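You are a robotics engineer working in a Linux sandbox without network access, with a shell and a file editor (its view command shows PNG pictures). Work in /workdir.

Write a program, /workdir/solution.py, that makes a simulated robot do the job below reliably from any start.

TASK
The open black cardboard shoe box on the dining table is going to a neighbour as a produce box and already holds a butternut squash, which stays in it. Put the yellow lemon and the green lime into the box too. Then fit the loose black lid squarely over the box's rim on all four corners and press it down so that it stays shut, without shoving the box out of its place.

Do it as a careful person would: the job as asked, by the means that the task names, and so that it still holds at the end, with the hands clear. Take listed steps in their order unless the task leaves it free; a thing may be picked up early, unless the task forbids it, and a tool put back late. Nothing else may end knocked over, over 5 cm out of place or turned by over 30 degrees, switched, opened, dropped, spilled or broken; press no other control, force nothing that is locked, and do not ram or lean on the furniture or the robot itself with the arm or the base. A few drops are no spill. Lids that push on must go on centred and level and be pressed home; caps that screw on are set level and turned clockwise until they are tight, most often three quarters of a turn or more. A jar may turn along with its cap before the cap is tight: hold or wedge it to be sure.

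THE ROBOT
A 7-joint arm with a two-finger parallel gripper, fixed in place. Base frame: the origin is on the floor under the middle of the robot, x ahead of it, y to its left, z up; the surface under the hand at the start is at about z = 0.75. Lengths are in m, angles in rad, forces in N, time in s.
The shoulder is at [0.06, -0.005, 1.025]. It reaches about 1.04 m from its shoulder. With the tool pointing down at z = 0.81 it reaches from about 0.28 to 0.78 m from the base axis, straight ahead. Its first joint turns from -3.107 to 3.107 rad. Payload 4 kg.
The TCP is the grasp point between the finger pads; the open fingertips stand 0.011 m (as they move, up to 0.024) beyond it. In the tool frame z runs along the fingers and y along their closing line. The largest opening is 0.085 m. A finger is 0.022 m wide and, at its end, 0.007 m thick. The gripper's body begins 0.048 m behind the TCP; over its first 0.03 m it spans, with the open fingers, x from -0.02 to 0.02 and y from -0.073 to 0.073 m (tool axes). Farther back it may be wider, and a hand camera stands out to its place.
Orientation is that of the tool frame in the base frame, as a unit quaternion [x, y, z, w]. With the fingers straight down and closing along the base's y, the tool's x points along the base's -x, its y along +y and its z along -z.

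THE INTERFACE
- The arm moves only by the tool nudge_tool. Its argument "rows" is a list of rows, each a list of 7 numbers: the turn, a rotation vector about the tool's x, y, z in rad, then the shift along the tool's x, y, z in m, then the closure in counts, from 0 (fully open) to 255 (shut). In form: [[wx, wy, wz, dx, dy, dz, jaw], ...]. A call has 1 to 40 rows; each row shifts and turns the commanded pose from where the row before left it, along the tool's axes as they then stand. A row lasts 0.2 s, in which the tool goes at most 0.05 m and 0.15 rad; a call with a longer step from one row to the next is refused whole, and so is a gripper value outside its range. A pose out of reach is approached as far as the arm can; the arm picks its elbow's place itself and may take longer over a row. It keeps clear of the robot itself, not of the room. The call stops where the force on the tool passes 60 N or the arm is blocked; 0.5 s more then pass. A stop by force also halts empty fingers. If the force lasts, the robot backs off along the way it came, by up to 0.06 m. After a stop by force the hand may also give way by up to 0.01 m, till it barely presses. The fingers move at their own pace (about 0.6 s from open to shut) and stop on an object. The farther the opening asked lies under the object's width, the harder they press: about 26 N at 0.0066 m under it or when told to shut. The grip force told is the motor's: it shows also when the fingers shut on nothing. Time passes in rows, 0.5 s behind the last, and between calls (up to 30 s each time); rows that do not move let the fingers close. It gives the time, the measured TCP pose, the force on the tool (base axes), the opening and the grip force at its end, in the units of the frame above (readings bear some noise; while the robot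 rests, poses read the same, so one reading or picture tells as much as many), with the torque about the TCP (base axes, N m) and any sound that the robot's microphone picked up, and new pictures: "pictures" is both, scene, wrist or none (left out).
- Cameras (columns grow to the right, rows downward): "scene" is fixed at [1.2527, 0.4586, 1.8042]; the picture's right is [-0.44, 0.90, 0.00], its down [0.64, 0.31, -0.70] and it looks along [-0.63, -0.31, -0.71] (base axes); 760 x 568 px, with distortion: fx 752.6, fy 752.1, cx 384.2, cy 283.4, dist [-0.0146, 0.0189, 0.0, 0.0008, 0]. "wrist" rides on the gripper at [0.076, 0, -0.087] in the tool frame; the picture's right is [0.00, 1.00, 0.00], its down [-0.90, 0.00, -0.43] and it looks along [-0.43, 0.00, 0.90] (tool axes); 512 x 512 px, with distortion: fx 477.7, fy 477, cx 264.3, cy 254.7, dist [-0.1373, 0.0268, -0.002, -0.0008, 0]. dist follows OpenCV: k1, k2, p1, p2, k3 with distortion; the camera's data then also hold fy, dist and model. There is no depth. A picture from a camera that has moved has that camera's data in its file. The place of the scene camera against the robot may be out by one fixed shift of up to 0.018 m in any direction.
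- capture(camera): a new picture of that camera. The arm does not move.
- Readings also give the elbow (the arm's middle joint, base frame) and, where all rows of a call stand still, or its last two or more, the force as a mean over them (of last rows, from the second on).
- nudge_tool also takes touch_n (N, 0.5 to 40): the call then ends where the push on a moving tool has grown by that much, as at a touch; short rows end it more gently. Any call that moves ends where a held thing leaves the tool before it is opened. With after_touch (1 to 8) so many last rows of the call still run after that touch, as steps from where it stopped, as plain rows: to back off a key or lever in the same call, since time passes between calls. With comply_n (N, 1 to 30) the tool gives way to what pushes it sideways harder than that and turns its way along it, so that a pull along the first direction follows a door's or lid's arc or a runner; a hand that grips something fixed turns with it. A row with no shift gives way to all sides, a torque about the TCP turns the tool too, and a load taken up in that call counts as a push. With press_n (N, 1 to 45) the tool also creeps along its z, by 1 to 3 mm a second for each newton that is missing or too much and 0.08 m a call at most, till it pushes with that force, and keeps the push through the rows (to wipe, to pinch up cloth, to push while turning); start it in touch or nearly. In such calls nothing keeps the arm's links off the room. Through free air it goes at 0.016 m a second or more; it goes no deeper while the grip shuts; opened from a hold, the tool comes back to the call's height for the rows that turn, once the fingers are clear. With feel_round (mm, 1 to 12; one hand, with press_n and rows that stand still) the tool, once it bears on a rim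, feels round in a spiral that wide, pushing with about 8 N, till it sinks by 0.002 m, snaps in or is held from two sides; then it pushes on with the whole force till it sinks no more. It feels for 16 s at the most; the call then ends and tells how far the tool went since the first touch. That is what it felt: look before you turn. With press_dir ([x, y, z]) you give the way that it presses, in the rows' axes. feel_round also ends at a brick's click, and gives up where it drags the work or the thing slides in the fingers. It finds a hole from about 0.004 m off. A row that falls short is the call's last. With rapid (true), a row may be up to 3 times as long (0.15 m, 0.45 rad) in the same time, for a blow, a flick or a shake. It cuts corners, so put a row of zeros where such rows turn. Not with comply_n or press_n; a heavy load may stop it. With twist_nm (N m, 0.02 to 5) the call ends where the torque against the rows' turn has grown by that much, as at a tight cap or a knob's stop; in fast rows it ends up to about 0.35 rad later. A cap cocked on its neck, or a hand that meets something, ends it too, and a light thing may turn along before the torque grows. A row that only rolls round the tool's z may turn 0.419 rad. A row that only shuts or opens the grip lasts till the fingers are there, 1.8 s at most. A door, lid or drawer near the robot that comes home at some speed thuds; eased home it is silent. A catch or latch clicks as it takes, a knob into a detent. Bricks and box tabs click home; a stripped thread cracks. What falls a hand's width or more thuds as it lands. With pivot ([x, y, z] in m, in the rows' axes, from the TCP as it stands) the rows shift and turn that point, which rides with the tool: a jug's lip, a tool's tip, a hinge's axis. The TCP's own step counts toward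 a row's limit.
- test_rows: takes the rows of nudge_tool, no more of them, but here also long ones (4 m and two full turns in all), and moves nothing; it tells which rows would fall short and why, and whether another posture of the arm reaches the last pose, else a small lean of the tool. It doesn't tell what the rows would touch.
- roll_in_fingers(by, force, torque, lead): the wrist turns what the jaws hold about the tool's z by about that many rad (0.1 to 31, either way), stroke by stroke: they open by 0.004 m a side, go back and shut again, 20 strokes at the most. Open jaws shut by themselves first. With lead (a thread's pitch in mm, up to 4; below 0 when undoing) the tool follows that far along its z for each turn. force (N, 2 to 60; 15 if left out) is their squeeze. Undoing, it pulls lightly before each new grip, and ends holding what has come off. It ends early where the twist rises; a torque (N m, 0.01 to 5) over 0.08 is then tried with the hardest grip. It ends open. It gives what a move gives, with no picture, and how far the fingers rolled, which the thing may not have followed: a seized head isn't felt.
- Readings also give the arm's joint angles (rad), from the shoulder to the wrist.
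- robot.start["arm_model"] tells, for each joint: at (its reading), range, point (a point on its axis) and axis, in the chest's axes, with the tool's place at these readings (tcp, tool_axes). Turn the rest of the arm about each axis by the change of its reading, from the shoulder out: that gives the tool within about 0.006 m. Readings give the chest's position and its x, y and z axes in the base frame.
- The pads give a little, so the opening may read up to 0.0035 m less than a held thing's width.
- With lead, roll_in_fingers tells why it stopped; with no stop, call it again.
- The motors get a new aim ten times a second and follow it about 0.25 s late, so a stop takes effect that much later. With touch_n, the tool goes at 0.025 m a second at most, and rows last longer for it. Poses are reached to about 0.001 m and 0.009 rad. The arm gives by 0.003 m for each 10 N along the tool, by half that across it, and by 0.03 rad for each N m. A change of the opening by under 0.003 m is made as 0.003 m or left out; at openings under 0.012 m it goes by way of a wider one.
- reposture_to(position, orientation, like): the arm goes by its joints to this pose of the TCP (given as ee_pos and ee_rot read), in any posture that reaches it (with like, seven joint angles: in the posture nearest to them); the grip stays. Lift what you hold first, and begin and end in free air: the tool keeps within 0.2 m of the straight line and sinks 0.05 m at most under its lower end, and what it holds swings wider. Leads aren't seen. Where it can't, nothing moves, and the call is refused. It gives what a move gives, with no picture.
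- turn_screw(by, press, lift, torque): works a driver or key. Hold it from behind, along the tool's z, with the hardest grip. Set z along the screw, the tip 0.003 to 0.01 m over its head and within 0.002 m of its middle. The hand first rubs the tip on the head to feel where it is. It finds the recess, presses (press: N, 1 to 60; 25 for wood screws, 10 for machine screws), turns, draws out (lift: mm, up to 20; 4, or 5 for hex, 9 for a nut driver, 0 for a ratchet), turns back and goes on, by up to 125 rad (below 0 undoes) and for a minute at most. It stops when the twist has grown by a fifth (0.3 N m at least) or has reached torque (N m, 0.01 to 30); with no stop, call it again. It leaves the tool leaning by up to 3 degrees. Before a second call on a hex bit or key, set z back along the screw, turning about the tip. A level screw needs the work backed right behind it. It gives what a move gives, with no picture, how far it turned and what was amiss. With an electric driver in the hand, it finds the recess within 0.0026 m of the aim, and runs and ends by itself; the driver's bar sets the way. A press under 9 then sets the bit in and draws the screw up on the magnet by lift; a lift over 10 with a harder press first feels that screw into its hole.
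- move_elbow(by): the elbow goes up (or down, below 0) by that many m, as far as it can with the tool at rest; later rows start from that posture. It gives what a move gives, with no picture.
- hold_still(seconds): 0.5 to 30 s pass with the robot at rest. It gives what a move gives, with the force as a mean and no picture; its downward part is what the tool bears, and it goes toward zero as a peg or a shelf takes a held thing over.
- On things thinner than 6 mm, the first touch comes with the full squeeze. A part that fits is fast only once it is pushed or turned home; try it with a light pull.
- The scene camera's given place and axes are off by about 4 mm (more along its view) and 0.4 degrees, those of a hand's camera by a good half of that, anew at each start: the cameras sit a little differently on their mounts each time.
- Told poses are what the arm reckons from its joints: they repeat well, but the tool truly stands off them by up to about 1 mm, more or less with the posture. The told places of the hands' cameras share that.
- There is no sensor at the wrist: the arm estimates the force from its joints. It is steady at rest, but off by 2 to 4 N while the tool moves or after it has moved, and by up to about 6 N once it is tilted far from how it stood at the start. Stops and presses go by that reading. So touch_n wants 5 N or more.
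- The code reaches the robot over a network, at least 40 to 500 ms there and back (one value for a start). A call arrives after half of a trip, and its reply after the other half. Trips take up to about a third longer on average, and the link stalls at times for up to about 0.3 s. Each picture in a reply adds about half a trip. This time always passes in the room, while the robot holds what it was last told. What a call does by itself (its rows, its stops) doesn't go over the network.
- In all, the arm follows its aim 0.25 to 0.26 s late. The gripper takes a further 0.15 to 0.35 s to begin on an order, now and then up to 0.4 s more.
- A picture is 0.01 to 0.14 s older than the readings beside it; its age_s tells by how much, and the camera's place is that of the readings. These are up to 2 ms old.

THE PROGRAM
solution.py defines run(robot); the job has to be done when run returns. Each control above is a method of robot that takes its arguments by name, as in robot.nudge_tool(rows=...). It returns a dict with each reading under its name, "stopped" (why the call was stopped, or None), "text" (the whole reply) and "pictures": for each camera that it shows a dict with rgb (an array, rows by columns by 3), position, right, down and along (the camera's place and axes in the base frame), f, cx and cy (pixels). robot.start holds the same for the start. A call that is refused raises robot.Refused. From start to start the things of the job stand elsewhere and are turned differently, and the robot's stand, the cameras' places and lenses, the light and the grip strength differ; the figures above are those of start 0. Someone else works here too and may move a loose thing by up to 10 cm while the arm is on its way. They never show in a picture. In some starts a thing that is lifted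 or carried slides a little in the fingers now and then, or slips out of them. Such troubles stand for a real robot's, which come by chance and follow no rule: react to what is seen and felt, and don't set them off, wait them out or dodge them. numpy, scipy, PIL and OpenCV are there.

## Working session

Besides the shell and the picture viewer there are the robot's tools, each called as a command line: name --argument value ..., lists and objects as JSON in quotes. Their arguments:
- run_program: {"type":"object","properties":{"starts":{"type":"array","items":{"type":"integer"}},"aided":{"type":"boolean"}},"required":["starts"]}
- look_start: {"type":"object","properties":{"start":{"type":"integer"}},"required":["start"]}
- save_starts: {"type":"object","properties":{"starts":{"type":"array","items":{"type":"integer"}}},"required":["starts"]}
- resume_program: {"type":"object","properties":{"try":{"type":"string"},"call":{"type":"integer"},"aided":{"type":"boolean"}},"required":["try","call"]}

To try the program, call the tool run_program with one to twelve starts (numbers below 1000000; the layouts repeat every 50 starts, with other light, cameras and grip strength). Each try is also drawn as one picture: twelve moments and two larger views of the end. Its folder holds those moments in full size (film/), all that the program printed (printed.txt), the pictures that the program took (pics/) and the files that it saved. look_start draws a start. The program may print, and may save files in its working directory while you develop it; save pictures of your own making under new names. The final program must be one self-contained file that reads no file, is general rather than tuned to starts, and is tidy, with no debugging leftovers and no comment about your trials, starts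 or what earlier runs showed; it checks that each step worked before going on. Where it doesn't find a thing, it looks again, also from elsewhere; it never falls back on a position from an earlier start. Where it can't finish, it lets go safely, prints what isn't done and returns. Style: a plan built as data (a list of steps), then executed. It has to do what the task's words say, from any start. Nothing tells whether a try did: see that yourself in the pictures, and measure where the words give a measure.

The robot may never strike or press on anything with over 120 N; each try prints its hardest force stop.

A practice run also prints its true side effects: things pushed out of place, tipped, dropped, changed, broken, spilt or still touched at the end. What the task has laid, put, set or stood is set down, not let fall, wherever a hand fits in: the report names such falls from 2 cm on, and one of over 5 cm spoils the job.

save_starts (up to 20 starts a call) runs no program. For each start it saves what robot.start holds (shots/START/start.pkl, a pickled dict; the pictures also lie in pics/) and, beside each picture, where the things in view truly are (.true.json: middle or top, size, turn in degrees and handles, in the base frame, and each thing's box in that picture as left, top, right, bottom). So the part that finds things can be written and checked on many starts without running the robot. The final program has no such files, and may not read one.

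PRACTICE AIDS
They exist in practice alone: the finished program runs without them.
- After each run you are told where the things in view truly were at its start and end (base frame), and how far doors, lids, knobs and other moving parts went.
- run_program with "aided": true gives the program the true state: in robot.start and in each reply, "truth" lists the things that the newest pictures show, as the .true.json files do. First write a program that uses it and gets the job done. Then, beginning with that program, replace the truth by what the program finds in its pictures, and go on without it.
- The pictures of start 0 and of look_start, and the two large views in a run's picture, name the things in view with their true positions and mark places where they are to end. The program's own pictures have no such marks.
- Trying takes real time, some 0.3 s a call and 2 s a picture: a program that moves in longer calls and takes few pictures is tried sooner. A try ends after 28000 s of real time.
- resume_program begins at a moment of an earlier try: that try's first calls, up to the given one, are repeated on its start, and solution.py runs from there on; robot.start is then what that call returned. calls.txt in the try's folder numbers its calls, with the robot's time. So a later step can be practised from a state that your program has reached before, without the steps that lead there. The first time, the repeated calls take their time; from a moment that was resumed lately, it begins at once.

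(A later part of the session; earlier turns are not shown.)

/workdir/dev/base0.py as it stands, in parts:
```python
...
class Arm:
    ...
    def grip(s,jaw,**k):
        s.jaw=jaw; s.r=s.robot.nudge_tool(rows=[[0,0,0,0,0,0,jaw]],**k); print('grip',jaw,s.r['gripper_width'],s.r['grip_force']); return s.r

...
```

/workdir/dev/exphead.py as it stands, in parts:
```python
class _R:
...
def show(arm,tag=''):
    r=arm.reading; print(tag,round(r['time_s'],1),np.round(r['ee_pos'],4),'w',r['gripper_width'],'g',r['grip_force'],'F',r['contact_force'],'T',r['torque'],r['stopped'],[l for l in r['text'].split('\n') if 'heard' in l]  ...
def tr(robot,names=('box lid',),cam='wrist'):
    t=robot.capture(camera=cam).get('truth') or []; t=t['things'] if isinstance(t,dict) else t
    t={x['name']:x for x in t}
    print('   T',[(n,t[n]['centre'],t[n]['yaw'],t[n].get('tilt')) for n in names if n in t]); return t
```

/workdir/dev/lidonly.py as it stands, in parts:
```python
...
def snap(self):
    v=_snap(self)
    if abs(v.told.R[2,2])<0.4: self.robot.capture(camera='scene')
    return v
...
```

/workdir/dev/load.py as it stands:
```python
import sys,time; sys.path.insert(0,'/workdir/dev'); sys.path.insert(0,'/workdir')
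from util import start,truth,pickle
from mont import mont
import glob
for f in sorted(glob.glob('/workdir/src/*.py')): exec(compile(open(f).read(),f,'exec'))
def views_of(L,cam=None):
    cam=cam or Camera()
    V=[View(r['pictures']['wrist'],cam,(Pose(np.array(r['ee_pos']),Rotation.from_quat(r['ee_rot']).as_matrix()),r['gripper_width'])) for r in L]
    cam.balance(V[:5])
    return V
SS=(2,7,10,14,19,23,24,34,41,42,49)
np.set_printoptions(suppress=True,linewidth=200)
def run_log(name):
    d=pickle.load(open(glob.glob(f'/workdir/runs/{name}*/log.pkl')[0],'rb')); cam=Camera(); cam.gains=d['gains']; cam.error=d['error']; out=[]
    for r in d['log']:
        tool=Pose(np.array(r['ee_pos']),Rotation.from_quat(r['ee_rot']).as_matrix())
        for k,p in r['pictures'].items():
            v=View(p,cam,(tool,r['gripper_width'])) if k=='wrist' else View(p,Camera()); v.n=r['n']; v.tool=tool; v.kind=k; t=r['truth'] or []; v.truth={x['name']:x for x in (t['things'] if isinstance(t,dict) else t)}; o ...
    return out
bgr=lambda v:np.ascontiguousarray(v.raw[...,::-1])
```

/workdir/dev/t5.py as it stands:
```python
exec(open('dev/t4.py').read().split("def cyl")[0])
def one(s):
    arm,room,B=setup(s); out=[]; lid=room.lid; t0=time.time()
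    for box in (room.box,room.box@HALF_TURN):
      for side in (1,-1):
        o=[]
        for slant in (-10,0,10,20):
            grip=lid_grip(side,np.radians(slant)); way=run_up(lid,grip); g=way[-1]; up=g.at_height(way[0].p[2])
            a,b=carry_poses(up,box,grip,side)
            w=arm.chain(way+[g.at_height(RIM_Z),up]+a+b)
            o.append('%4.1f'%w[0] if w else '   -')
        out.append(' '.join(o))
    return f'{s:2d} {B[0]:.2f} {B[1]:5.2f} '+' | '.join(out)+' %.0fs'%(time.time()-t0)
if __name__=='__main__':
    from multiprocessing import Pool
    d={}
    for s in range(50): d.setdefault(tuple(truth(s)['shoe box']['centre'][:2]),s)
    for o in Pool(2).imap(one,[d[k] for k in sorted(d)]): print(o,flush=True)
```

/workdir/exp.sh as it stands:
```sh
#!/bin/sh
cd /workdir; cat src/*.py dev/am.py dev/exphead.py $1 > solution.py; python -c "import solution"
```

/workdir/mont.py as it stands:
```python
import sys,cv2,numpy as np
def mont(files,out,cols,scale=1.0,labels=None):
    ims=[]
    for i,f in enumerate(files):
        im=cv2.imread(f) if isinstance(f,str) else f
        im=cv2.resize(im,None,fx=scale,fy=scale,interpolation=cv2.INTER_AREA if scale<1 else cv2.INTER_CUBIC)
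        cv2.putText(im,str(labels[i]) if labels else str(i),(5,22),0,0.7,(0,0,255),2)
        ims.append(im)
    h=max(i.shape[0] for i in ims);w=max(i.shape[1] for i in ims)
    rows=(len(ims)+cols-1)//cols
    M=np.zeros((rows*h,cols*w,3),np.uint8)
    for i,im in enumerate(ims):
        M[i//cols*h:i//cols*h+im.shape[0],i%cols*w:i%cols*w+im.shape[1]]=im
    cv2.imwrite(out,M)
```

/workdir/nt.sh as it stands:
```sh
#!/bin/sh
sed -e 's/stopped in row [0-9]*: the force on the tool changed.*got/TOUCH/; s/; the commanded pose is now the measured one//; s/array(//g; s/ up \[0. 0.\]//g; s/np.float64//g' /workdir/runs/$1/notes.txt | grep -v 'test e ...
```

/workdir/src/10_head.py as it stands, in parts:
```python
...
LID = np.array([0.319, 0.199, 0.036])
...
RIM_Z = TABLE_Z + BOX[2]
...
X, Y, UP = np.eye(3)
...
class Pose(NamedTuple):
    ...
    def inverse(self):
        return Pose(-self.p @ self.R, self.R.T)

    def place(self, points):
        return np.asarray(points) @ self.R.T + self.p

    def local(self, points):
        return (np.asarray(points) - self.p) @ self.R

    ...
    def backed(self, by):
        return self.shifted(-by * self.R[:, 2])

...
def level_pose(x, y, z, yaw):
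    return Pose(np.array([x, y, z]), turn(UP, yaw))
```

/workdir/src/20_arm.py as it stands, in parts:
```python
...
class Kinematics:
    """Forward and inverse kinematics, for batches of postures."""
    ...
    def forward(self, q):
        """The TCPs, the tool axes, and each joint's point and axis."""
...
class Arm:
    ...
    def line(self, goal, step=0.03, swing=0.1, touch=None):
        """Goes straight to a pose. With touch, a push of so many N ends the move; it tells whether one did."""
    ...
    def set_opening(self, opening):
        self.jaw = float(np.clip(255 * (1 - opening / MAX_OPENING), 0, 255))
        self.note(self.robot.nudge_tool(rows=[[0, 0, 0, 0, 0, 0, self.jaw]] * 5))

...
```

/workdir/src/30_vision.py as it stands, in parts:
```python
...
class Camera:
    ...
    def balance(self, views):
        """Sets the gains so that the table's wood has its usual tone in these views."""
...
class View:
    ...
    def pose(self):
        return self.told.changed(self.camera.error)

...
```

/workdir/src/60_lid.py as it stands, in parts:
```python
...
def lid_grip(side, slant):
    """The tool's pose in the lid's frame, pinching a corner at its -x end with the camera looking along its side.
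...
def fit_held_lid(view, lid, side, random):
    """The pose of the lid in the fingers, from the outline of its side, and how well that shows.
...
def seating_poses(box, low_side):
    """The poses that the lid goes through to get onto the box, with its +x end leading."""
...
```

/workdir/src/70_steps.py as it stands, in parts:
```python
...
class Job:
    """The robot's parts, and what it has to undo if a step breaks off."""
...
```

View /workdir/v/a.png

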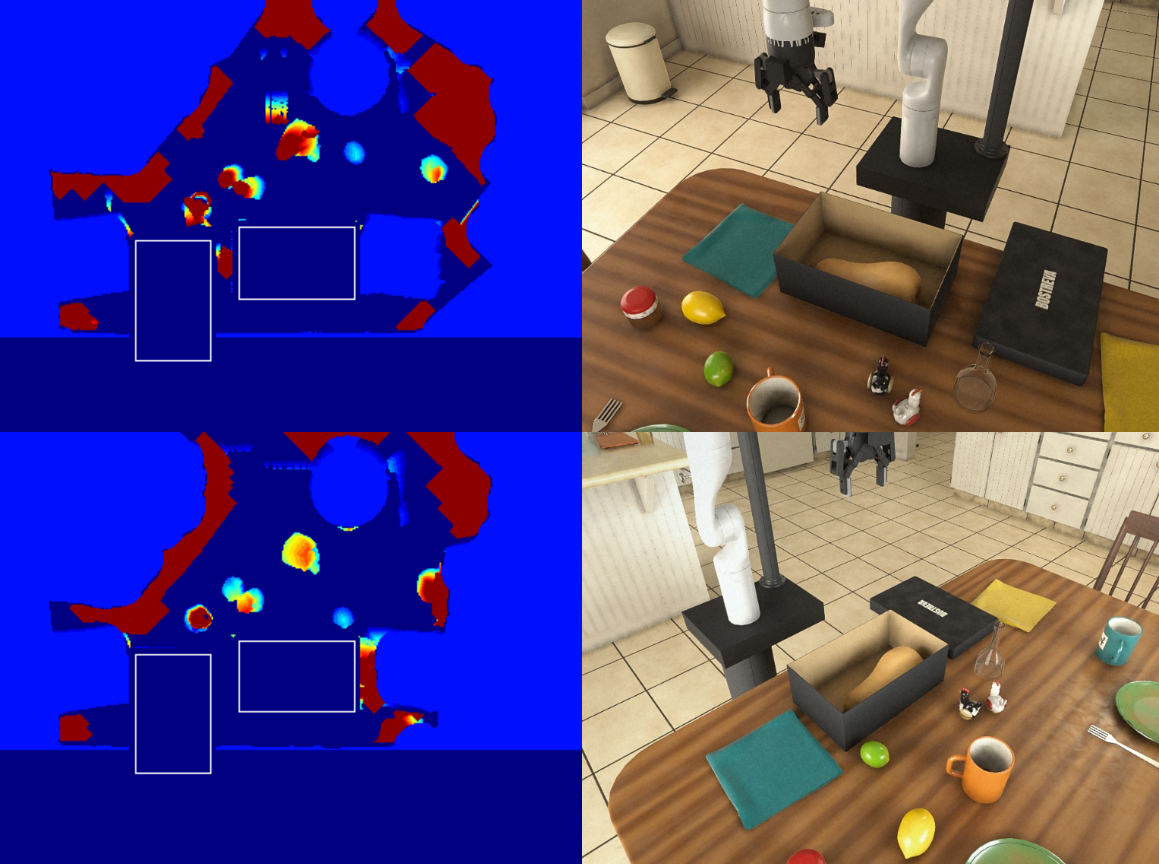

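```bash
cd /workdir; sed -i 's/for slant in (-10,0,10,20)/for slant in (-10,-5,0,5,10)/' dev/t5.py; time python dev/t5.py; for r in runs/026_* runs/027_*; do echo -n "$(basename $r) "; grep plan_lid $r/notes.txt | tail -1 | sed 's/array//g; s/np.float64//g; s/up \[0. 0.\]//g' | cut -c1-150; done
```

```text
34 0.45 -0.09 32.5    -    -    -    - |    -    -    -    -    - | 28.2 26.2 26.0 26.5 28.1 |    -    -    -    -    - 4s
23 0.45  0.01    - 28.5 28.3 29.0    - |    -    -    -    -    - |    -    -    - 26.1 23.6 |    -    -    -    -    - 4s
49 0.45  0.11 30.9 26.8 24.2 22.4 21.3 | 34.2 29.7 27.1 25.7 25.1 |    -    -    -    -    - | 42.9    -    -    -    - 6s
 1 0.50  0.06 19.2 18.3 17.7 17.7 18.4 |    -    - 26.7 21.8 19.0 |    -    -    -    -    - |    -    -    -    -    - 5s
10 0.50  0.11 19.9 18.3 16.9 16.1 15.8 | 33.2 23.0 19.3 17.6 16.7 |    -    -    -    -    - | 28.1    -    -    -    - 6s
 7 0.50  0.16 21.5 18.0 15.6 14.2 13.3 | 22.0 19.5 17.5 17.0 16.8 |    -    -    -    -    - |    -    -    -    -    - 5s
 0 0.55  0.06 14.0 13.6 13.9 14.0 15.7 |    -    -    - 20.5 16.8 |    -    -    -    -    - |    -    -    -    -    - 5s
 3 0.55  0.11 16.0 13.7 12.6 12.4 12.8 |    -    - 17.3 14.3 12.7 |    -    -    -    -    - |    -    -    -    -    - 4s
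 2 0.55  0.16 14.7 12.7 11.5 10.8 10.5 |    - 17.5 14.4 13.1 13.1 |    -    -    -    -    - |    -    -    -    -    - 4s
20 0.60  0.06 11.1 10.8 11.1 12.4 15.3 |    -    -    -    - 16.8 |    -    -    -    -    - |    -    -    -    -    - 3s
 9 0.60  0.11 10.4 10.7  9.6 10.2 11.1 |    -    -    - 15.4 11.8 |    -    -    -    -    - |    -    -    -    -    - 4s
15 0.60  0.16 10.6  9.8  8.8  8.7  8.8 |    -    - 15.6 11.7 10.2 |    -    -    -    -    - |    -    -    -    -    - 4s
026_start19 132 plan_lid ((40.4), 1, ([1., 0., 0.]), '[0.5011 0.491  0.786 ] yaw 0.1 ', '[0.6012 0.1603 0.866 ] yaw 90.0 ')
026_start23 026_start34 127 plan_lid ((44.8), 1, ([ 0.98, -0.17,  0.  ]), '[0.3494 0.2415 0.786 ] yaw -0.1 ', '[ 0.4498 -0.0896  0.866 ] yaw 90.0 ')
026_start50 119 plan_lid ((13.0), 1, ([1., 0., 0.]), '[0.4521 0.3895 0.786 ] yaw -0.1 ', '[0.5514 0.0585 0.866 ] yaw 89.9 ')
026_start51 135 plan_lid None
026_start53 169 plan_lid ((15.6), -1, ([ 0.87, -0.5 ,  0.  ]), '[0.4504 0.4391 0.786 ] yaw -0.1 ', '[0.5502 0.1089 0.866 ] yaw 90.0 ')
026_start54 130 plan_lid ((14.6), -1, ([ 0.94, -0.34,  0.  ]), '[0.4512 0.3884 0.786 ] yaw -0.0 ', '[0.5507 0.0581 0.866 ] yaw 89.9 ')
026_start55 112 plan_lid ((13.9), -1, ([ 1., -0.,  0.]), '[0.4495 0.4897 0.786 ] yaw 0.0 ', '[0.5489 0.1589 0.866 ] yaw 89.9 ')
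026_start56 112 plan_lid ((13.4), 1, ([1., 0., 0.]), '[0.4491 0.3893 0.786 ] yaw 0.0 ', '[0.5481 0.0592 0.866 ] yaw 89.9 ')
026_start58 187 plan_lid ((21.2), -1, ([ 0.87, -0.5 ,  0.  ]), '[0.4023 0.3901 0.786 ] yaw -0.2 ', '[0.5002 0.0585 0.866 ] yaw 89.8 ')
026_start59 170 plan_lid ((12.9), -1, ([ 0.87, -0.5 ,  0.  ]), '[0.4988 0.4401 0.786 ] yaw 0.1 ', '[0.5989 0.11   0.866 ] yaw 90.1 ')
026_start7 122 plan_lid ((14.8), 1, ([0.98, 0.17, 0.  ]), '[0.3985 0.4902 0.786 ] yaw -0.1 ', '[0.4982 0.1596 0.866 ] yaw 90.0 ')
027_start23 124 plan_lid ((26.7), -1, ([ 0.94, -0.34,  0.  ]), '[0.3509 0.3398 0.786 ] yaw -0.2 ', '[0.4506 0.0089 0.866 ] yaw 89.9 ')
027_start51 115 plan_lid ((38.2), -1, ([ 0.94, -0.34,  0.  ]), '[0.3989 0.3904 0.786 ] yaw -0.0 ', '[0.4988 0.0594 0.866 ] yaw 90.1 ')
027_start58 112 plan_lid ((31.1), -1, ([ 0.94, -0.34,  0.  ]), '[0.4019 0.3905 0.786 ] yaw -0.2 ', '[0.5012 0.0581 0.866 ] yaw 89.8 ')
027_start61 114 plan_lid ((16.2), -1, ([ 0.94, -0.34,  0.  ]), '[0.4511 0.4925 0.786 ] yaw 0.0 ', '[0.5507 0.1612 0.866 ] yaw 90.1 ')
027_start62 114 plan_lid ((38.3), 1, ([0.94, 0.34, 0.  ]), '[0.4484 0.3912 0.786 ] yaw -0.0 ', '[0.5477 0.0601 0.866 ] yaw -90.1 ')
027_start63 112 plan_lid ((11.8), 1, ([1., 0., 0.]), '[0.4516 0.4406 0.786 ] yaw -0.1 ', '[0.5505 0.1105 0.866 ] yaw 89.9 ')
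027_start66 111 plan_lid ((38.6), -1, ([ 0.94, -0.34,  0.  ]), '[0.4522 0.3903 0.786 ] yaw -0.1 ', '[0.5517 0.0596 0.866 ] yaw 89.8 ')
027_start67 116 plan_lid ((38.8), 1, ([0.94, 0.34, 0.  ]), '[0.4519 0.3912 0.786 ] yaw -0.2 ', '[0.5518 0.0599 0.866 ] yaw -90.2 ')
027_start68 114 plan_lid ((36.5), -1, ([ 0.98, -0.17,  0.  ]), '[0.4994 0.4436 0.786 ] yaw 0.2 ', '[0.6002 0.1122 0.866 ] yaw 90.0 ')
027_start71 115 plan_lid ((37.3), -1, ([ 0.94, -0.34,  0.  ]), '[0.5004 0.44   0.786 ] yaw -0.1 ', '[0.6005 0.1087 0.866 ] yaw 90.0 ')
027_start72 117 plan_lid ((19.0), 1, ([ 1.  , -0.09,  0.  ]), '[0.3995 0.4907 0.786 ] yaw -0.1 ', '[0.4991 0.1598 0.866 ] yaw 89.9 ')
027_start75 112 plan_lid ((16.4), 1, ([1., 0., 0.]), '[0.401 0.44  0.786] yaw -0.0 ', '[0.5009 0.1091 0.866 ] yaw 90.0 ')
real	0m27.921s
user	0m54.106s
sys	0m0.098s
```

```bash
cd /workdir; sed -n '138,166p' runs/027_start51/calls.txt | cut -c1-260; cat dev/am.py dev/exphead.py | head -80
```

```text
138 241.3 s reposture_to
139 243.1 s reposture_to
140 243.2 s capture
141 243.8 s test_rows
142 246.0 s nudge_tool
143 246.0 s capture
144 246.6 s test_rows
145 249.3 s nudge_tool
146 249.4 s test_rows
147 250.3 s nudge_tool
148 250.4 s test_rows
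149 252.3 s nudge_tool
150 252.4 s test_rows
151 254.1 s nudge_tool
152 255.8 s nudge_tool
153 255.9 s test_rows
154 260.0 s nudge_tool
155 260.1 s test_rows
156 260.8 s nudge_tool
157 260.9 s test_rows
158 262.2 s nudge_tool
159 264.5 s nudge_tool
160 266.8 s reposture_to
161 268.8 s reposture_to
162 268.8 s capture
163 272.2 s reposture_to
164 274.6 s reposture_to
165 276.9 s nudge_tool
166 277.0 s test_rows
AM={'arm_model': {'at': [0.44331, 0.23736, -0.20961, 1.3645, 0.04835, 1.54444, 2.49076], 'range': [[-3.05433, 3.05433], [-2.19911, 2.19911], [-3.05433, 3.05433], [0.03491, 2.53073], [-3.05433, 3.05433], [-2.04204, 2.04204], [-3.05433, 3.05433]], 'point': [[0.06, 0.0, -0.1284], [0.0623, -0.0049, 0.0], [0.1097, 0.0106, 0.2045], [0.1506, 0.0369, 0.4093], [0.3128, 0.1678, 0.4042], [0.3971, 0.2319, 0.4014], [0.397, 0.2322, 0.2339]], 'axis': [[0.0, 0.0, 1.0], [-0.429, 0.9033, 0.0], [-0.2124, -0.1009, -0.972], [-0.6023, 0.7968, 0.0489], [-0.7967, -0.6038, 0.0261], [-0.604, 0.797, 0.0007], [0.0001, -0.0008, 1.0]], 'slides': [False, False, False, False, False, False, False], 'tcp': [0.3969, 0.2323, 0.0919], 'tool_axes': [[-1.0, 0.0023, 0.0001], [0.0023, 1.0, 0.0008], [-0.0001, 0.0008, -1.0]]}, 'chest position': [-0.0, 0.0, 1.0248], 'chest axes': [[1.0, -0.0004, 0.0], [0.0004, 1.0, 0.0], [0.0, 0.0, 1.0]]}

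class _R:
    def __init__(s,r):
        s._r=r; s.Refused=r.Refused; s.start={**AM,**r.start}; s.start.update(AM)
        if 'wrist' not in s.start.get('pictures',{}): s.start['pictures']=r.capture(camera='wrist')['pictures']
    def __getattr__(s,n): return getattr(s._r,n)
np.set_printoptions(suppress=True,precision=4,linewidth=200)
def show(arm,tag=''):
    r=arm.reading; print(tag,round(r['time_s'],1),np.round(r['ee_pos'],4),'w',r['gripper_width'],'g',r['grip_force'],'F',r['contact_force'],'T',r['torque'],r['stopped'],[l for l in r['text'].split('\n') if 'heard' in l] or '')
def tr(robot,names=('box lid',),cam='wrist'):
    t=robot.capture(camera=cam).get('truth') or []; t=t['things'] if isinstance(t,dict) else t
    t={x['name']:x for x in t}
    print('   T',[(n,t[n]['centre'],t[n]['yaw'],t[n].get('tilt')) for n in names if n in t]); return t
```

```bash
cd /workdir; cat > /tmp/e1.py <<'E'
def run(robot):
    robot=_R(robot); job=Job(robot); arm=job.arm; arm.jaw=255.0
    show(arm); tr(robot)
    box=level_pose(0.4988,0.0594,RIM_Z,np.radians(90.1)); side=-1; grip0=lid_grip(side,np.radians(20))
    over,*seats=seating_poses(box,side); grip=over.inverse()@arm.pose
    print(np.round(over.p,4))
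    for s in seats:
        arm.line(s@grip,step=0.004,swing=0.02); show(arm); print('want',np.round(s.p,4),round(np.degrees(s.yaw),1)); tr(robot); robot.capture(camera='scene')
    arm.set_opening(arm.opening+0.004); show(arm); tr(robot)
    arm.line(arm.aim.backed(0.036), step=0.002); show(arm); tr(robot); robot.capture(camera='scene')
E
./exp.sh /tmp/e1.py
```

```text
(no output)
```

resume_program --try "027_start51" --call 143 --aided true

```text
start 51: the program ran to its end; ended at 260 s after 23 calls; force stops 0; side effects: none; picture: runs/028_start51/film.png
truly, at the start (base frame, m): lemon middle [0.703, -0.193, 0.778], turned -80.0 degrees; shoe box middle [0.5, 0.06, 0.808], turned -90.0 degrees; lime middle [0.794, -0.095, 0.773], turned -145.0 degrees; butternut squash middle [0.535, 0.058, 0.804], turned -90.0 degrees; napkin middle [0.52, -0.221, 0.752], its own corners [[0.63, -0.129, 0.751], [0.623, -0.128, 0.752], [0.625, -0.136, 0.753], [0.627, -0.139, 0.754]], 26% lying open
truly, at the end (base frame, m): shoe box middle [0.5, 0.06, 0.808], turned -90.0 degrees; napkin middle [0.52, -0.221, 0.752], its own corners [[0.63, -0.129, 0.751], [0.623, -0.128, 0.752], [0.625, -0.136, 0.753], [0.627, -0.139, 0.754]], 26% lying open; box lid middle [0.513, 0.073, 0.882], turned -92.0 degrees; butternut squash middle [0.535, 0.058, 0.804], turned -90.0 degrees; dial middle [0.75, -0.3, 0.798], turned to 0.0 degrees (shut 0.0, open 355.0); kitchen timer middle [0.75, -0.3, 0.767], turned 150.0 degrees; mug middle [0.818, 0.039, 0.798], turned -140.0 degrees; hen shaker middle [0.7, 0.17, 0.784], turned -80.0 degrees; hen shaker middle [0.73, 0.23, 0.784], turned -120.0 degrees
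truly, parts that move: dial turns from 0 (shut) to 355 (open) degrees: 0 at the start, 0 to 0 on the way, 0 at the end
 246.0 [ 0.6053 -0.0749  0.9678] w 0.0355 g 25.2 F [-1.1, -1.2, 1.3] T [-0.27, -0.09, 0.05] None 
   T [('box lid', [0.513, 0.077, 0.951], -91.0, 12)]
[0.5154 0.0793 0.9699]
 248.9 [ 0.6058 -0.0749  0.9245] w 0.0355 g 25.1 F [-0.7, 0.3, 2.2] T [-0.45, 0.08, -0.03] None 
want [0.5154 0.0793 0.9269] 89.9
   T [('box lid', [0.522, 0.084, 0.905], -94.0, 12)]
 250.1 [ 0.5989 -0.0769  0.9246] w 0.0355 g 24.7 F [0.1, 1.5, 1.4] T [-0.2, 0.05, -0.1] None 
want [0.5031 0.0744 0.9269] 91.8
   T [('box lid', [0.511, 0.08, 0.906], -92.0, 12)]
 252.2 [ 0.5965 -0.0776  0.9248] w 0.0355 g 25.4 F [-0.6, 1.4, 3.3] T [0.14, 0.48, -0.32] None 
want [0.4975 0.072  0.914 ] 91.8
   T [('box lid', [0.507, 0.078, 0.903], -92.0, 8)]
 254.2 [ 0.5929 -0.0854  0.9049] w 0.0365 g 24.6 F [-1.0, 0.9, 3.0] T [0.34, 0.53, -0.11] None 
want [0.4988 0.0665 0.8973] 90.1
   T [('box lid', [0.506, 0.073, 0.893], -93.0, 7)]
 256.1 [ 0.593  -0.0855  0.9047] w 0.0403 g 0.3 F [-1.2, 1.0, 0.9] T [-0.14, 0.11, -0.17] None 
   T [('box lid', [0.508, 0.075, 0.891], -93.0, 14)]
 260.3 [ 0.5774 -0.1182  0.9102] w 0.0403 g 0.0 F [0.0, 0.4, 1.2] T [-0.17, 0.07, -0.06] None 
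   T [('box lid', [0.513, 0.073, 0.882], -92.0, 12)]
```

```bash
cd /workdir; ls runs/028_start51/pics/*.png; python - <<'E'
import cv2,glob,numpy as np
W=sorted(glob.glob('runs/028_start51/pics/*wrist.png'))[-7:-1]
S=sorted(glob.glob('runs/028_start51/pics/*scene.png'))[-5:-2]
ims=[cv2.resize(cv2.imread(f),(400,400)) for f in W]
sc=[cv2.resize(cv2.imread(f)[60:420,180:540],(400,400)) for f in S]
cv2.imwrite('v/a.png',np.vstack([np.hstack(ims[:3]),np.hstack(ims[3:]),np.hstack(sc)]))
E
```

```text
runs/028_start51/pics/174_wrist.png
runs/028_start51/pics/175_wrist.png
runs/028_start51/pics/178_wrist.png
runs/028_start51/pics/179_scene.png
runs/028_start51/pics/182_wrist.png
runs/028_start51/pics/183_scene.png
runs/028_start51/pics/186_wrist.png
runs/028_start51/pics/187_scene.png
runs/028_start51/pics/190_wrist.png
runs/028_start51/pics/191_scene.png
runs/028_start51/pics/193_wrist.png
runs/028_start51/pics/196_wrist.png
runs/028_start51/pics/197_scene.png
```

View /workdir/v/a.png

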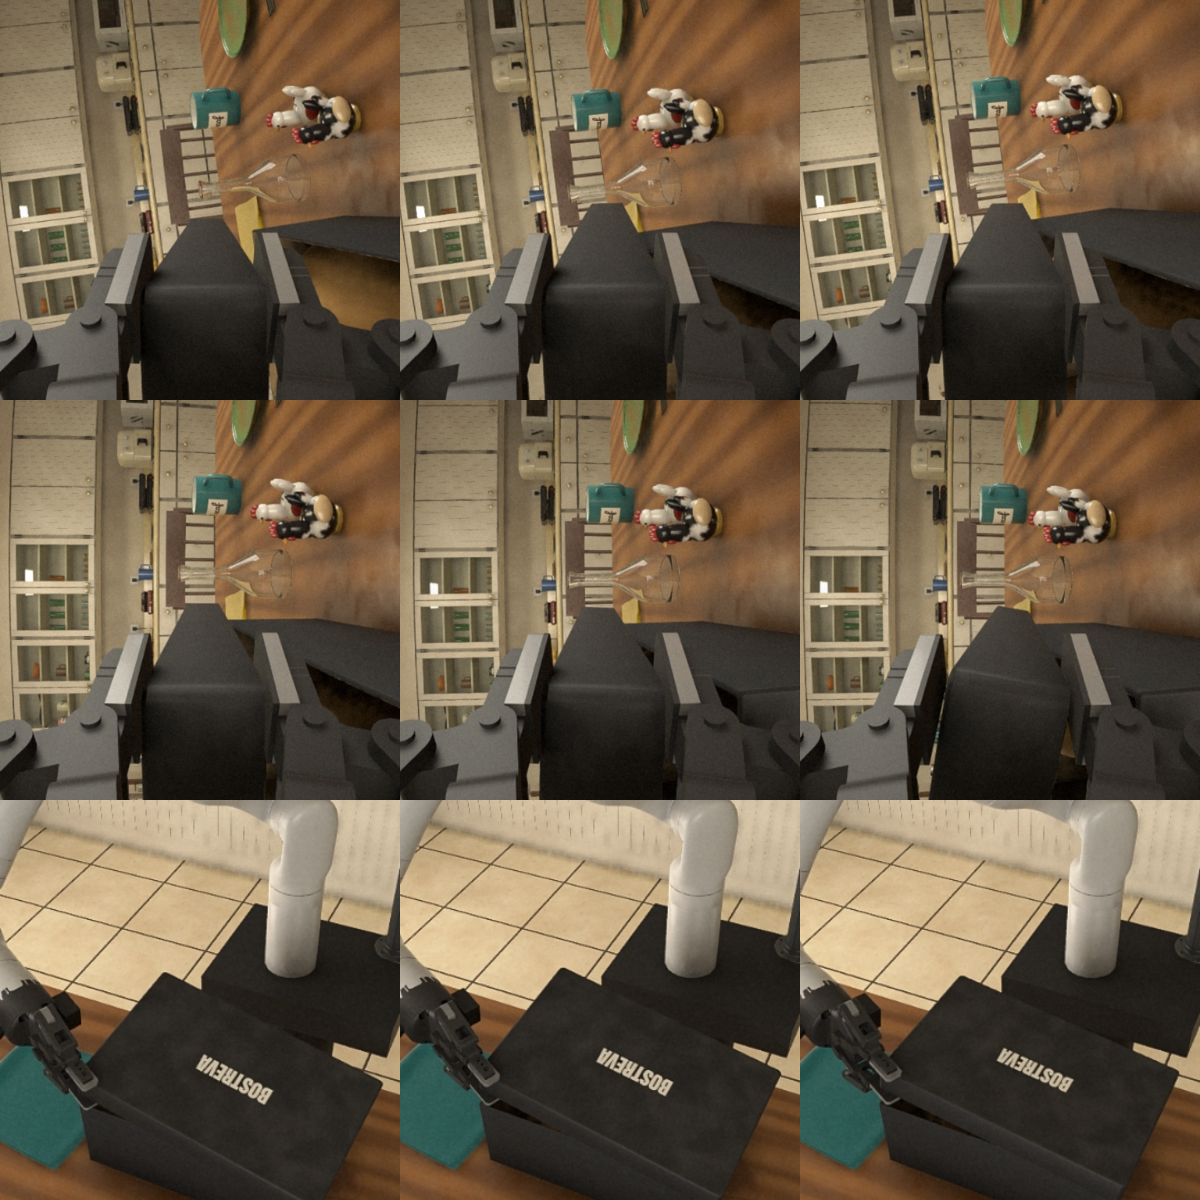

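```bash
cd /workdir; for r in runs/026_* runs/027_*; do echo -n "$(basename $r) $(grep plan_lid $r/notes.txt | tail -1 | sed 's/array//g; s/np.float64//g' | cut -d' ' -f4-8 | cut -c1-28) "; grep fit_held $r/notes.txt | sed 's/.*fit_held_lid//; s/array//; s/[][() ]//g' | tr '\n' '|'; echo; done
```

```text
026_start19 1, ([1., 0., 0.]), '[0.5011 0.64,-2.1,-0.6|0.66,-1.9,0.1|0.74,-3.7,1.|0.71,-3.7,0.6|
026_start23  
026_start34 1, ([ 0.98, -0.17,  0.67,-1.6,1.4|0.62,0.1,1.7|0.73,-1.8,-1.|0.71,-1.1,-1.2|
026_start50 1, ([1., 0., 0.]), '[0.4521 0.63,0.2,0.2|
026_start51  
026_start53 -1, ([ 0.87, -0.5 , 0.52,-20.4,-26.5|0.52,-20.2,-25.7|0.51,-19.1,-25.6|0.53,-19.8,-26.4|
026_start54 -1, ([ 0.94, -0.34,  0.61,-8.9,-26.8|0.7,2.7,-0.9|0.68,2.9,-0.2|0.73,2.5,-1.1|0.76,2.3,-0.7|
026_start55 -1, ([ 1., -0.,  0.72,0.9,-2.2|0.67,0.3,-2.2|0.74,0.9,-1.4|0.73,2.2,-0.8|
026_start56 1, ([1., 0., 0.]), '[0.4491 0.62,1.5,0.3|0.58,1.4,0.6|0.72,3.2,1.3|0.67,4.2,1.3|
026_start58 -1, ([ 0.87, -0.5 , 0.51,-27.9,-23.3|0.54,-23.2,-25.|0.53,-24.,-24.9|0.54,-22.,-25.6|
026_start59 -1, ([ 0.87, -0.5 , 0.61,-17.8,-23.|0.58,-19.1,-22.8|0.6,-20.3,-21.9|0.61,-18.1,-22.4|
026_start7 1, ([0.98, 0.17, 0.  0.68,-1.,0.6|0.64,-1.7,1.6|0.73,-17.3,-1.4|0.73,-16.7,-1.8|
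027_start23 -1, ([ 0.94, -0.34,  0.72,1.6,-1.7|0.68,3.7,-1.4|0.74,2.1,-0.5|0.74,2.5,-0.2|
027_start51 -1, ([ 0.94, -0.34,  0.69,0.2,-1.3|0.66,1.1,-0.8|0.68,31.5,-2.4|0.59,30.5,-3.2|
027_start58 -1, ([ 0.94, -0.34,  0.69,1.,-0.|0.64,1.1,0.1|0.72,3.,-0.8|0.73,3.3,-1.1|
027_start61 -1, ([ 0.94, -0.34,  0.63,1.,-2.9|0.63,1.,-0.7|0.7,0.7,-1.6|0.71,1.2,-1.6|
027_start62 1, ([0.94, 0.34, 0.  0.69,-1.5,-0.9|0.68,-0.7,-0.3|0.41,-12.7,-16.5|0.33,-19.2,-17.5|0.37,-17.1,-14.9|0.39,-15.3,-16.7|
027_start63 1, ([1., 0., 0.]), '[0.4516 0.63,-1.8,-0.8|0.61,-0.5,0.4|0.73,3.1,-1.4|0.68,3.4,-2.|
027_start66 -1, ([ 0.94, -0.34,  0.73,3.,-0.9|0.7,2.5,-0.2|0.71,0.,-1.4|0.75,0.6,0.3|0.73,0.5,-0.6|
027_start67 1, ([0.94, 0.34, 0.  0.74,-0.5,0.4|0.73,-0.1,0.4|0.57,0.8,-1.5|0.33,-11.4,6.5|0.6,37.7,-20.1|0.28,12.4,8.|
027_start68 -1, ([ 0.98, -0.17,  0.67,0.1,-2.4|0.62,-0.1,-3.1|0.72,-0.5,-1.5|0.76,-0.5,-2.5|
027_start71 -1, ([ 0.94, -0.34,  0.61,-0.7,-1.1|0.64,-0.1,-1.5|0.63,-0.1,-0.5|0.6,0.7,-0.1|
027_start72 1, ([ 1.  , 0.65,2.1,1.|0.59,-0.7,-0.8|0.74,-21.8,-1.2|0.69,-21.1,-1.1|
027_start75 1, ([1., 0., 0.]), '[0.401 0.64,-2.5,-2.|0.62,-1.3,-2.7|0.77,-1.9,-0.6|0.7,-1.6,-1.2|0.71,-0.9,-1.3|
```

```bash
cd /workdir; ./nt.sh 027_start63 200 | tail -22; ./nt.sh 027_start72 200 | tail -24
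```

```text
96 nudge_tool 162 [0.498 0.14  0.787] w 0.0451 F [-1.2, -0.4, -0.9] TOUCH []
104    T lime [0.497, 0.138, 0.777] -18.0 0
106 look_closely ('lime', '[0.4997 0.1385 0.7735] yaw -27.0')
106 == put the lime into the box True 176
112 plan_lid ((11.8), 1, [1., 0., 0.]), '[0.4516 0.4406 0.786 ] yaw -0.1', '[0.5505 0.1105 0.866 ] yaw 89.9')
119 fit_held_lid (0.63, [-1.8, -0.8]))
123 fit_held_lid (0.61, [-0.5,  0.4]))
137    T box lid [0.548, 0.11, 0.997] -89.0 0
137 fit_held_lid (0.73, [ 3.1, -1.4]))
140    T box lid [0.536, 0.125, 0.953] -90.0 12
140 fit_held_lid (0.68, [ 3.4, -2. ]))
161    T box lid [0.55, 0.115, 0.867] -90.0 6
161 see_lid_on_box ('[0.5511 0.1171 0.8862] yaw 90.1 up [-0.1  6.4]', [34., 34., -2., -2.]))
161 == lay the lid on the box True 269
179    T box lid [0.55, 0.109, 0.853] -90.0 0
179 see_lid_on_box ('[0.5509 0.1101 0.8721] yaw 89.9 up [-0.5  0.2]', [4., 2., 2., 1.]))
179 == fit the lid over all four corners True 292
185 nudge_tool 302 [0.55  0.11  0.894] w 0.0 F [-0.8, -0.3, 0.5] TOUCH []
186 nudge_tool 305 [0.551 0.111 0.893] w 0.0 F [-9.8, -4.2, 35.6] None ['heard: snap']
193 see_lid_on_box ('[0.5516 0.1106 0.8709] yaw 89.9 up [-0.4  0.2]', [ 2.,  1.,  1., -1.]))
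193 == press the lid shut True 312
rss 270 cpu 37
72 plan_grasp ([0.676, 0.16 , 0.781]), [-0.04,  0.06, -1.  ]), [-1.  , -0.04,  0.04]))
91 plan_set_down ([0.448, 0.179, 0.785]), [-0.  , -0.02, -1.  ]), 'w', 0.0445, 21.9)
100 nudge_tool 181 [0.448 0.18  0.788] w 0.0439 F [-0.9, -1.2, 1.0] TOUCH []
108    T lime [0.443, 0.178, 0.777] 9.0 0
110 look_closely ('lime', '[0.4438 0.1792 0.7735] yaw -176.3')
110 == put the lime into the box True 196
117 plan_lid ((19.0), 1, [ 1.  , -0.09,  0.  ]), '[0.3995 0.4907 0.786 ] yaw -0.1', '[0.4991 0.1598 0.866 ] yaw 89.9')
124 fit_held_lid (0.65, [2.1, 1. ]))
128 fit_held_lid (0.59, [-0.7, -0.8]))
142    T box lid [0.51, 0.154, 0.996] -94.0 1
142 fit_held_lid (0.74, [-21.8,  -1.2]))
145    T box lid [0.486, 0.177, 0.951] -90.0 12
145 fit_held_lid (0.69, [-21.1,  -1.1]))
166    T box lid [0.501, 0.163, 0.867] -90.0 6
166 see_lid_on_box ('[0.4991 0.1669 0.8854] yaw 90.1 up [0.5 7. ]', [34., 36., -5., -3.]))
166 == lay the lid on the box True 299
184    T box lid [0.5, 0.159, 0.853] -90.0 0
184 see_lid_on_box ('[0.4991 0.161  0.8711] yaw 90.0 up [0.2 1.1]', [ 4.,  5., -2., -2.]))
184 == fit the lid over all four corners True 325
190 nudge_tool 336 [0.499 0.161 0.894] w 0.0 F [0.1, 0.5, 1.2] TOUCH []
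191 nudge_tool 339 [0.5   0.161 0.892] w 0.0 F [-6.5, -3.3, 33.5] None ['heard: snap']
198 see_lid_on_box ('[0.4997 0.1616 0.8698] yaw 90.0 up [0.2 0.9]', [ 2.,  3., -3., -2.]))
198 == press the lid shut True 347
rss 270 cpu 38
```

```bash
cd /workdir; cat > /tmp/e1.py <<'E'
SEATING = [(0.010, 0.016, -0.030, 0.012, 10, 7),
           (0.010, 0.016, 0.013, 0.012, 10, 7),
           (0.008, -0.013, 0.013, 0.005, 10, 7),
           (0.008, -0.013, 0.013, 0.005, 10, -1),
           (0.000, -0.003, 0.030, 0.001, 9.5, 0)]
def run(robot):
    robot=_R(robot); job=Job(robot); arm=job.arm; arm.jaw=255.0
    job.eyes.camera.balance(job.eyes.views)
    N=('box lid','shoe box')
    show(arm); tr(robot,N)
    box=level_pose(0.5505,0.1105,RIM_Z,np.radians(89.9)); side=1; grip=lid_grip(side,0.0)
    def look():
        l=arm.pose@grip.inverse(); r=fit_held_lid(job.eyes.snap(),l,side,arm.random); c=np.array([.5,side/2,-1])*LID
        print('   fit',round(float(r[1]),2),np.round(1000*(l.local(r[0].place(c))-c),1))
    for s in seating_poses(box,side):
        arm.line(s@grip,step=0.004,swing=0.02); show(arm); print('   want',np.round(s.place(-0.018*UP),4),round(np.degrees(s.yaw),1)); tr(robot,N); look()
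    arm.set_opening(arm.opening+0.004); show(arm); tr(robot,N)
    arm.line(arm.aim.backed(0.036), step=0.002); show(arm); tr(robot,N,'scene')
E
./exp.sh /tmp/e1.py
```

```text
(no output)
```

resume_program --try "027_start63" --call 140 --aided true

```text
start 63: the program ran to its end; ended at 259 s after 26 calls; force stops 0; side effects: none; picture: runs/029_start63/film.png
truly, at the start (base frame, m): lemon middle [0.81, -0.043, 0.778], turned 73.0 degrees; shoe box middle [0.55, 0.11, 0.808], turned -90.0 degrees; lime middle [0.722, -0.006, 0.773], turned 167.0 degrees; box lid middle [0.45, 0.44, 0.768], turned 180.0 degrees
truly, at the end (base frame, m): shoe box middle [0.55, 0.109, 0.808], turned -90.0 degrees; box lid middle [0.55, 0.115, 0.867], turned -90.0 degrees; napkin middle [0.57, -0.171, 0.752], its own corners [[0.68, -0.079, 0.751], [0.673, -0.078, 0.752], [0.675, -0.086, 0.753], [0.677, -0.089, 0.754]], 26% lying open; dial middle [0.8, -0.25, 0.798], turned to 0.0 degrees (shut 0.0, open 355.0); kitchen timer middle [0.8, -0.25, 0.767], turned 150.0 degrees; hen shaker middle [0.75, 0.22, 0.784], turned -80.0 degrees
truly, parts that move: dial turns from 0 (shut) to 355 (open) degrees: 0 at the start, 0 to 0 on the way, 0 at the end
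 238.0 [ 0.4461 -0.0262  0.968 ] w 0.0356 g 29.2 F [-0.2, -3.4, -4.3] T [0.31, 0.05, 0.13] None 
   T [('box lid', [0.536, 0.125, 0.953], -90.0, 12), ('shoe box', [0.55, 0.11, 0.808], -90.0, 0)]
 239.2 [ 0.4451 -0.0258  0.9677] w 0.0356 g 28.5 F [0.6, -2.5, -4.3] T [0.33, 0.09, 0.11] None 
   want [0.5345 0.1283 0.9524] 90.6
   T [('box lid', [0.531, 0.127, 0.95], -88.0, 12), ('shoe box', [0.55, 0.11, 0.808], -90.0, 0)]
   fit 0.67 [-0.4  6.2 -1.1]
 242.9 [ 0.4459 -0.0253  0.9246] w 0.0356 g 29.1 F [-0.3, -2.4, -3.8] T [0.23, 0.12, 0.14] None 
   want [0.5345 0.1283 0.9094] 90.6
   T [('box lid', [0.532, 0.127, 0.908], -89.0, 12), ('shoe box', [0.55, 0.11, 0.808], -90.0, 0)]
   fit 0.61 [-0.4  7.2 -1.1]
 245.3 [ 0.4526 -0.0272  0.9246] w 0.0356 g 28.7 F [-0.8, -1.6, -4.5] T [0.38, 0.17, 0.5] None 
   want [0.5528 0.1199 0.9094] 86.6
   T [('box lid', [0.546, 0.121, 0.907], -91.0, 12), ('shoe box', [0.55, 0.11, 0.808], -90.0, 0)]
   fit 0.58 [-0.7 12.5 -0.8]
 248.2 [ 0.4561 -0.0276  0.9246] w 0.0356 g 29.1 F [-1.2, -3.1, -3.8] T [0.22, 0.07, 0.17] None 
   want [0.5559 0.1174 0.8962] 86.6
   T [('box lid', [0.549, 0.119, 0.895], -91.0, 10), ('shoe box', [0.55, 0.11, 0.808], -90.0, 0)]
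   fit 0.58 [-0.8 14.9 -0.9]
 251.0 [ 0.4593 -0.0353  0.9055] w 0.0356 g 28.8 F [2.3, -2.1, -2.9] T [0.41, -0.03, 0.14] None 
   want [0.5526 0.1134 0.8796] 89.2
   T [('box lid', [0.55, 0.114, 0.881], -90.0, 9), ('shoe box', [0.55, 0.11, 0.808], -90.0, 0)]
   fit 0.56 [-0.3  7.6  0.3]
 253.9 [ 0.4593 -0.0361  0.9051] w 0.04 g 0.6 F [0.5, -2.0, -4.0] T [0.31, 0.11, 0.16] None 
   T [('box lid', [0.551, 0.115, 0.877], -90.0, 9), ('shoe box', [0.55, 0.11, 0.808], -90.0, 0)]
 258.4 [ 0.4583 -0.0719  0.9117] w 0.04 g 0.0 F [-0.3, -1.1, -4.3] T [0.43, 0.17, -0.01] None 
   T [('box lid', [0.55, 0.115, 0.867], -90.0, 6), ('shoe box', [0.55, 0.109, 0.808], -90.0, 0)]
```

```bash
cd /workdir; ./nt.sh 027_start67 330 | tail -n +24 | head -24; grep -h REFUSED runs/02[67]*/notes.txt | sed 's/^[0-9]* //' | cut -c1-110 | sort | uniq -c | sort -rn | head; grep -c REFUSED runs/027*/notes.txt
```

```text
142    T box lid [0.551, 0.061, 0.998] 90.0 0
142 fit_held_lid (0.57, [ 0.8, -1.5]))
145    T box lid [0.565, 0.045, 0.952] 90.0 12
145 fit_held_lid (0.33, [-11.4,   6.5]))
148    T box lid [0.57, 0.043, 0.947] 92.0 13
148 fit_held_lid (0.6, [ 37.7, -20.1]))
151    T box lid [0.567, 0.044, 0.969] 89.0 13
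151 fit_held_lid (0.28, [12.4,  8. ]))
183 reposture_to REFUSED it found no way there; nothing moved [ 2.35  0.99  0.78  2.11  1.5   0.94 -1.37] [ 2.21  0.31  1.09  1.78  1.07  1.16 -1.  ] [0.26 0.47 1.  ] [0.42 0.31 1.22]
184 reposture_to REFUSED it found no way there; nothing moved [ 2.35  0.99  0.78  2.11  1.5   0.94 -1.37] [ 2.28  0.65  0.93  1.95  1.28  1.05 -1.18] [0.26 0.47 1.  ] [0.33 0.42 1.14]
186 reposture_to REFUSED it found no way there; nothing moved [ 2.31  0.81  0.84  2.03  1.38  1.   -1.26] [ 2.28  0.65  0.93  1.95  1.28  1.05 -1.18] [0.29 0.46 1.07] [0.33 0.42 1.14]
189 == lay the lid on the box False 380
rss 270 cpu 37
      1 reposture_to REFUSED it found no way there; nothing moved [-0.19  0.81 -0.61  1.14  1.26  0.64  2.25] [ 0.07  
      1 reposture_to REFUSED it found no way there; nothing moved [ 2.35  0.99  0.78  2.11  1.5   0.94 -1.37] [ 2.28  
      1 reposture_to REFUSED it found no way there; nothing moved [ 2.35  0.99  0.78  2.11  1.5   0.94 -1.37] [ 2.21  
      1 reposture_to REFUSED it found no way there; nothing moved [ 2.31  0.81  0.84  2.03  1.38  1.   -1.26] [ 2.28  
      1 reposture_to REFUSED it found no way there; nothing moved [ 1.9   0.93  0.14  1.72 -2.31 -1.83 -1.14] [ 1.91  
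      1 reposture_to REFUSED it found no way there; nothing moved [ 1.89  0.94  0.13  1.71 -2.3  -1.84 -1.14] [ 1.82  
      1 reposture_to REFUSED it found no way there; nothing moved [ 1.89  0.7   0.26  1.66 -2.35 -1.85 -1.27] [ 1.91  
      1 reposture_to REFUSED it found no way there; nothing moved [ 1.89  0.7   0.26  1.66 -2.35 -1.85 -1.27] [ 1.9   
      1 reposture_to REFUSED it found no way there; nothing moved [ 1.84  0.66  0.34  1.68 -2.37 -1.82 -1.33] [ 1.83  
      1 reposture_to REFUSED it found no way there; nothing moved [ 1.84  0.66  0.34  1.68 -2.37 -1.82 -1.33] [ 1.82  
runs/027_start23/notes.txt:0
runs/027_start51/notes.txt:0
runs/027_start58/notes.txt:0
runs/027_start61/notes.txt:0
runs/027_start62/notes.txt:0
runs/027_start63/notes.txt:0
runs/027_start66/notes.txt:0
runs/027_start67/notes.txt:3
runs/027_start68/notes.txt:0
runs/027_start71/notes.txt:0
runs/027_start72/notes.txt:0
runs/027_start75/notes.txt:0
```

```bash
cd /workdir; ls runs/027_start67/film; python - <<'E'
import cv2,glob,numpy as np
F=sorted(glob.glob('runs/027_start67/film/*.png'))
print(F)
ims=[cv2.resize(cv2.imread(f),(570,426)) for f in F[-6:-2]]
cv2.imwrite('v/a.png',np.vstack([np.hstack(ims[:2]),np.hstack(ims[2:])]))
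E
sed -n '150,190p' runs/027_start67/calls.txt | tr '\n' ';'
```

```text
00_0s.png
01_22s.png
02_50s.png
03_73s.png
04_93s.png
05_121s.png
06_144s.png
07_186s.png
08_223s.png
09_268s.png
10_332s.png
11_381s.png
['runs/027_start67/film/00_0s.png', 'runs/027_start67/film/01_22s.png', 'runs/027_start67/film/02_50s.png', 'runs/027_start67/film/03_73s.png', 'runs/027_start67/film/04_93s.png', 'runs/027_start67/film/05_121s.png', 'runs/027_start67/film/06_144s.png', 'runs/027_start67/film/07_186s.png', 'runs/027_start67/film/08_223s.png', 'runs/027_start67/film/09_268s.png', 'runs/027_start67/film/10_332s.png', 'runs/027_start67/film/11_381s.png']
150 324.7 s nudge_tool;151 325.3 s capture;152 328.0 s nudge_tool;153 328.5 s test_rows;154 329.8 s nudge_tool;155 330.3 s test_rows;156 332.3 s nudge_tool;157 332.8 s test_rows;158 334.6 s nudge_tool;159 335.0 s test_rows;160 336.6 s nudge_tool;161 337.2 s test_rows;162 338.8 s nudge_tool;163 339.3 s test_rows;164 340.9 s nudge_tool;165 341.4 s test_rows;166 343.1 s nudge_tool;167 343.6 s test_rows;168 345.5 s nudge_tool;169 345.9 s test_rows;170 347.8 s nudge_tool;171 348.2 s test_rows;172 350.1 s nudge_tool;173 350.6 s test_rows;174 352.2 s nudge_tool;175 352.8 s test_rows;176 358.4 s nudge_tool;177 361.2 s nudge_tool;178 361.8 s test_rows;179 363.3 s nudge_tool;180 363.8 s test_rows;181 366.4 s nudge_tool;182 368.4 s nudge_tool;183 371.7 s reposture_to;184 374.6 s nudge_tool;185 377.3 s nudge_tool;186 380.2 s nudge_tool;
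```

View /workdir/v/a.png

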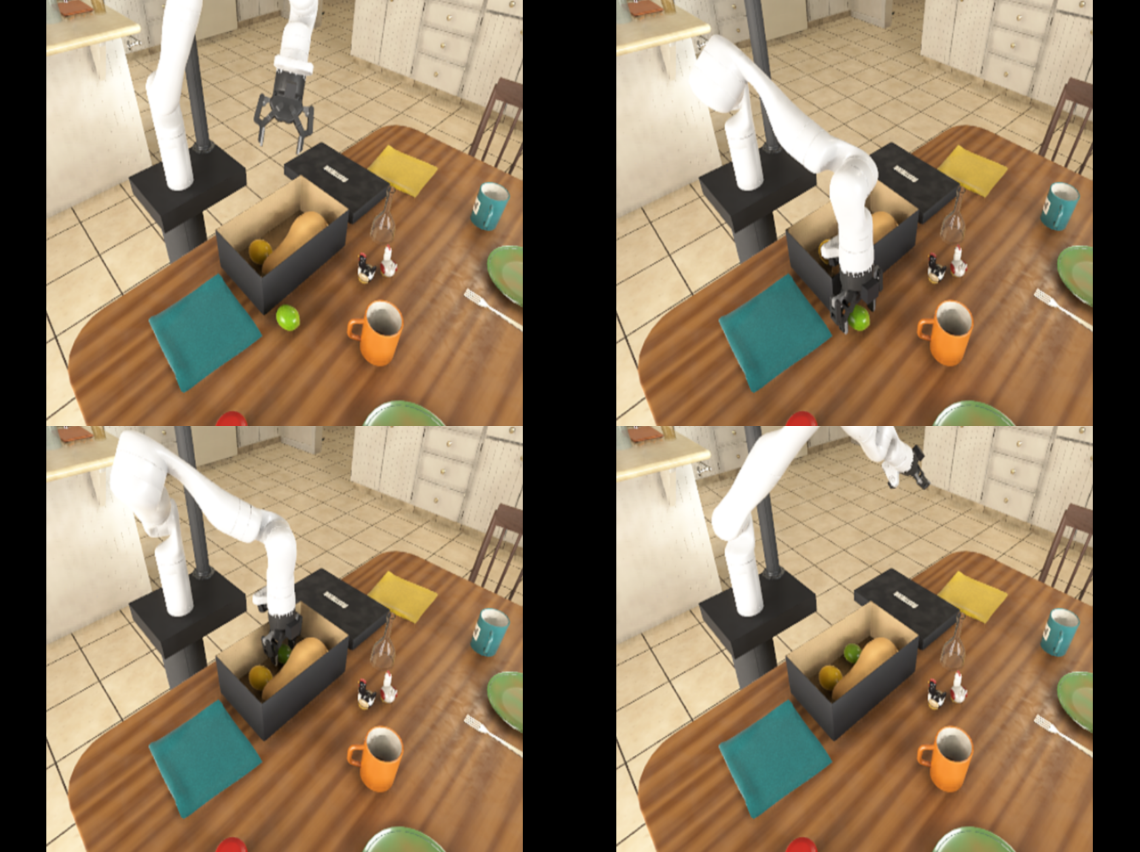

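```bash
cd /workdir; python - <<'E'
import cv2,glob,numpy as np
F=sorted(glob.glob('runs/027_start67/film/*.png'))
ims=[cv2.imread(f) for f in F[-2:]]
cv2.imwrite('v/a.png',np.hstack([cv2.resize(i,None,fx=0.8,fy=0.8) for i in ims])); print(ims[0].shape)
E
python - <<'E'
import sys; sys.path.insert(0,'/workdir/dev')
from load import *
d=pickle.load(open('/workdir/runs/027_start67/log.pkl','rb'))
K=Kinematics(d['start']); print(d['start']['arm_model']['axis'][0],d['start']['arm_model']['at'])
tcp,tool,pts,ax=K.forward(np.array([2.35,0.99,0.78,2.11,1.5,0.94,-1.37])); print(tcp,np.round(pts,3))
E
```

```text
(400, 640, 3)
[0.0, 0.0, 1.0] [-0.04869, 0.27995, -0.6367, 1.14668, 0.16912, 1.764, 2.60473]
[[0.25860813 0.47292897 0.99824397]] [[[ 0.06   0.     0.896]
  [ 0.064  0.004  1.025]
  [-0.055  0.134  1.14 ]
  [-0.184  0.257  1.252]
  [-0.085  0.33   1.083]
  [-0.033  0.368  0.999]
  [ 0.125  0.425  0.999]]]
```

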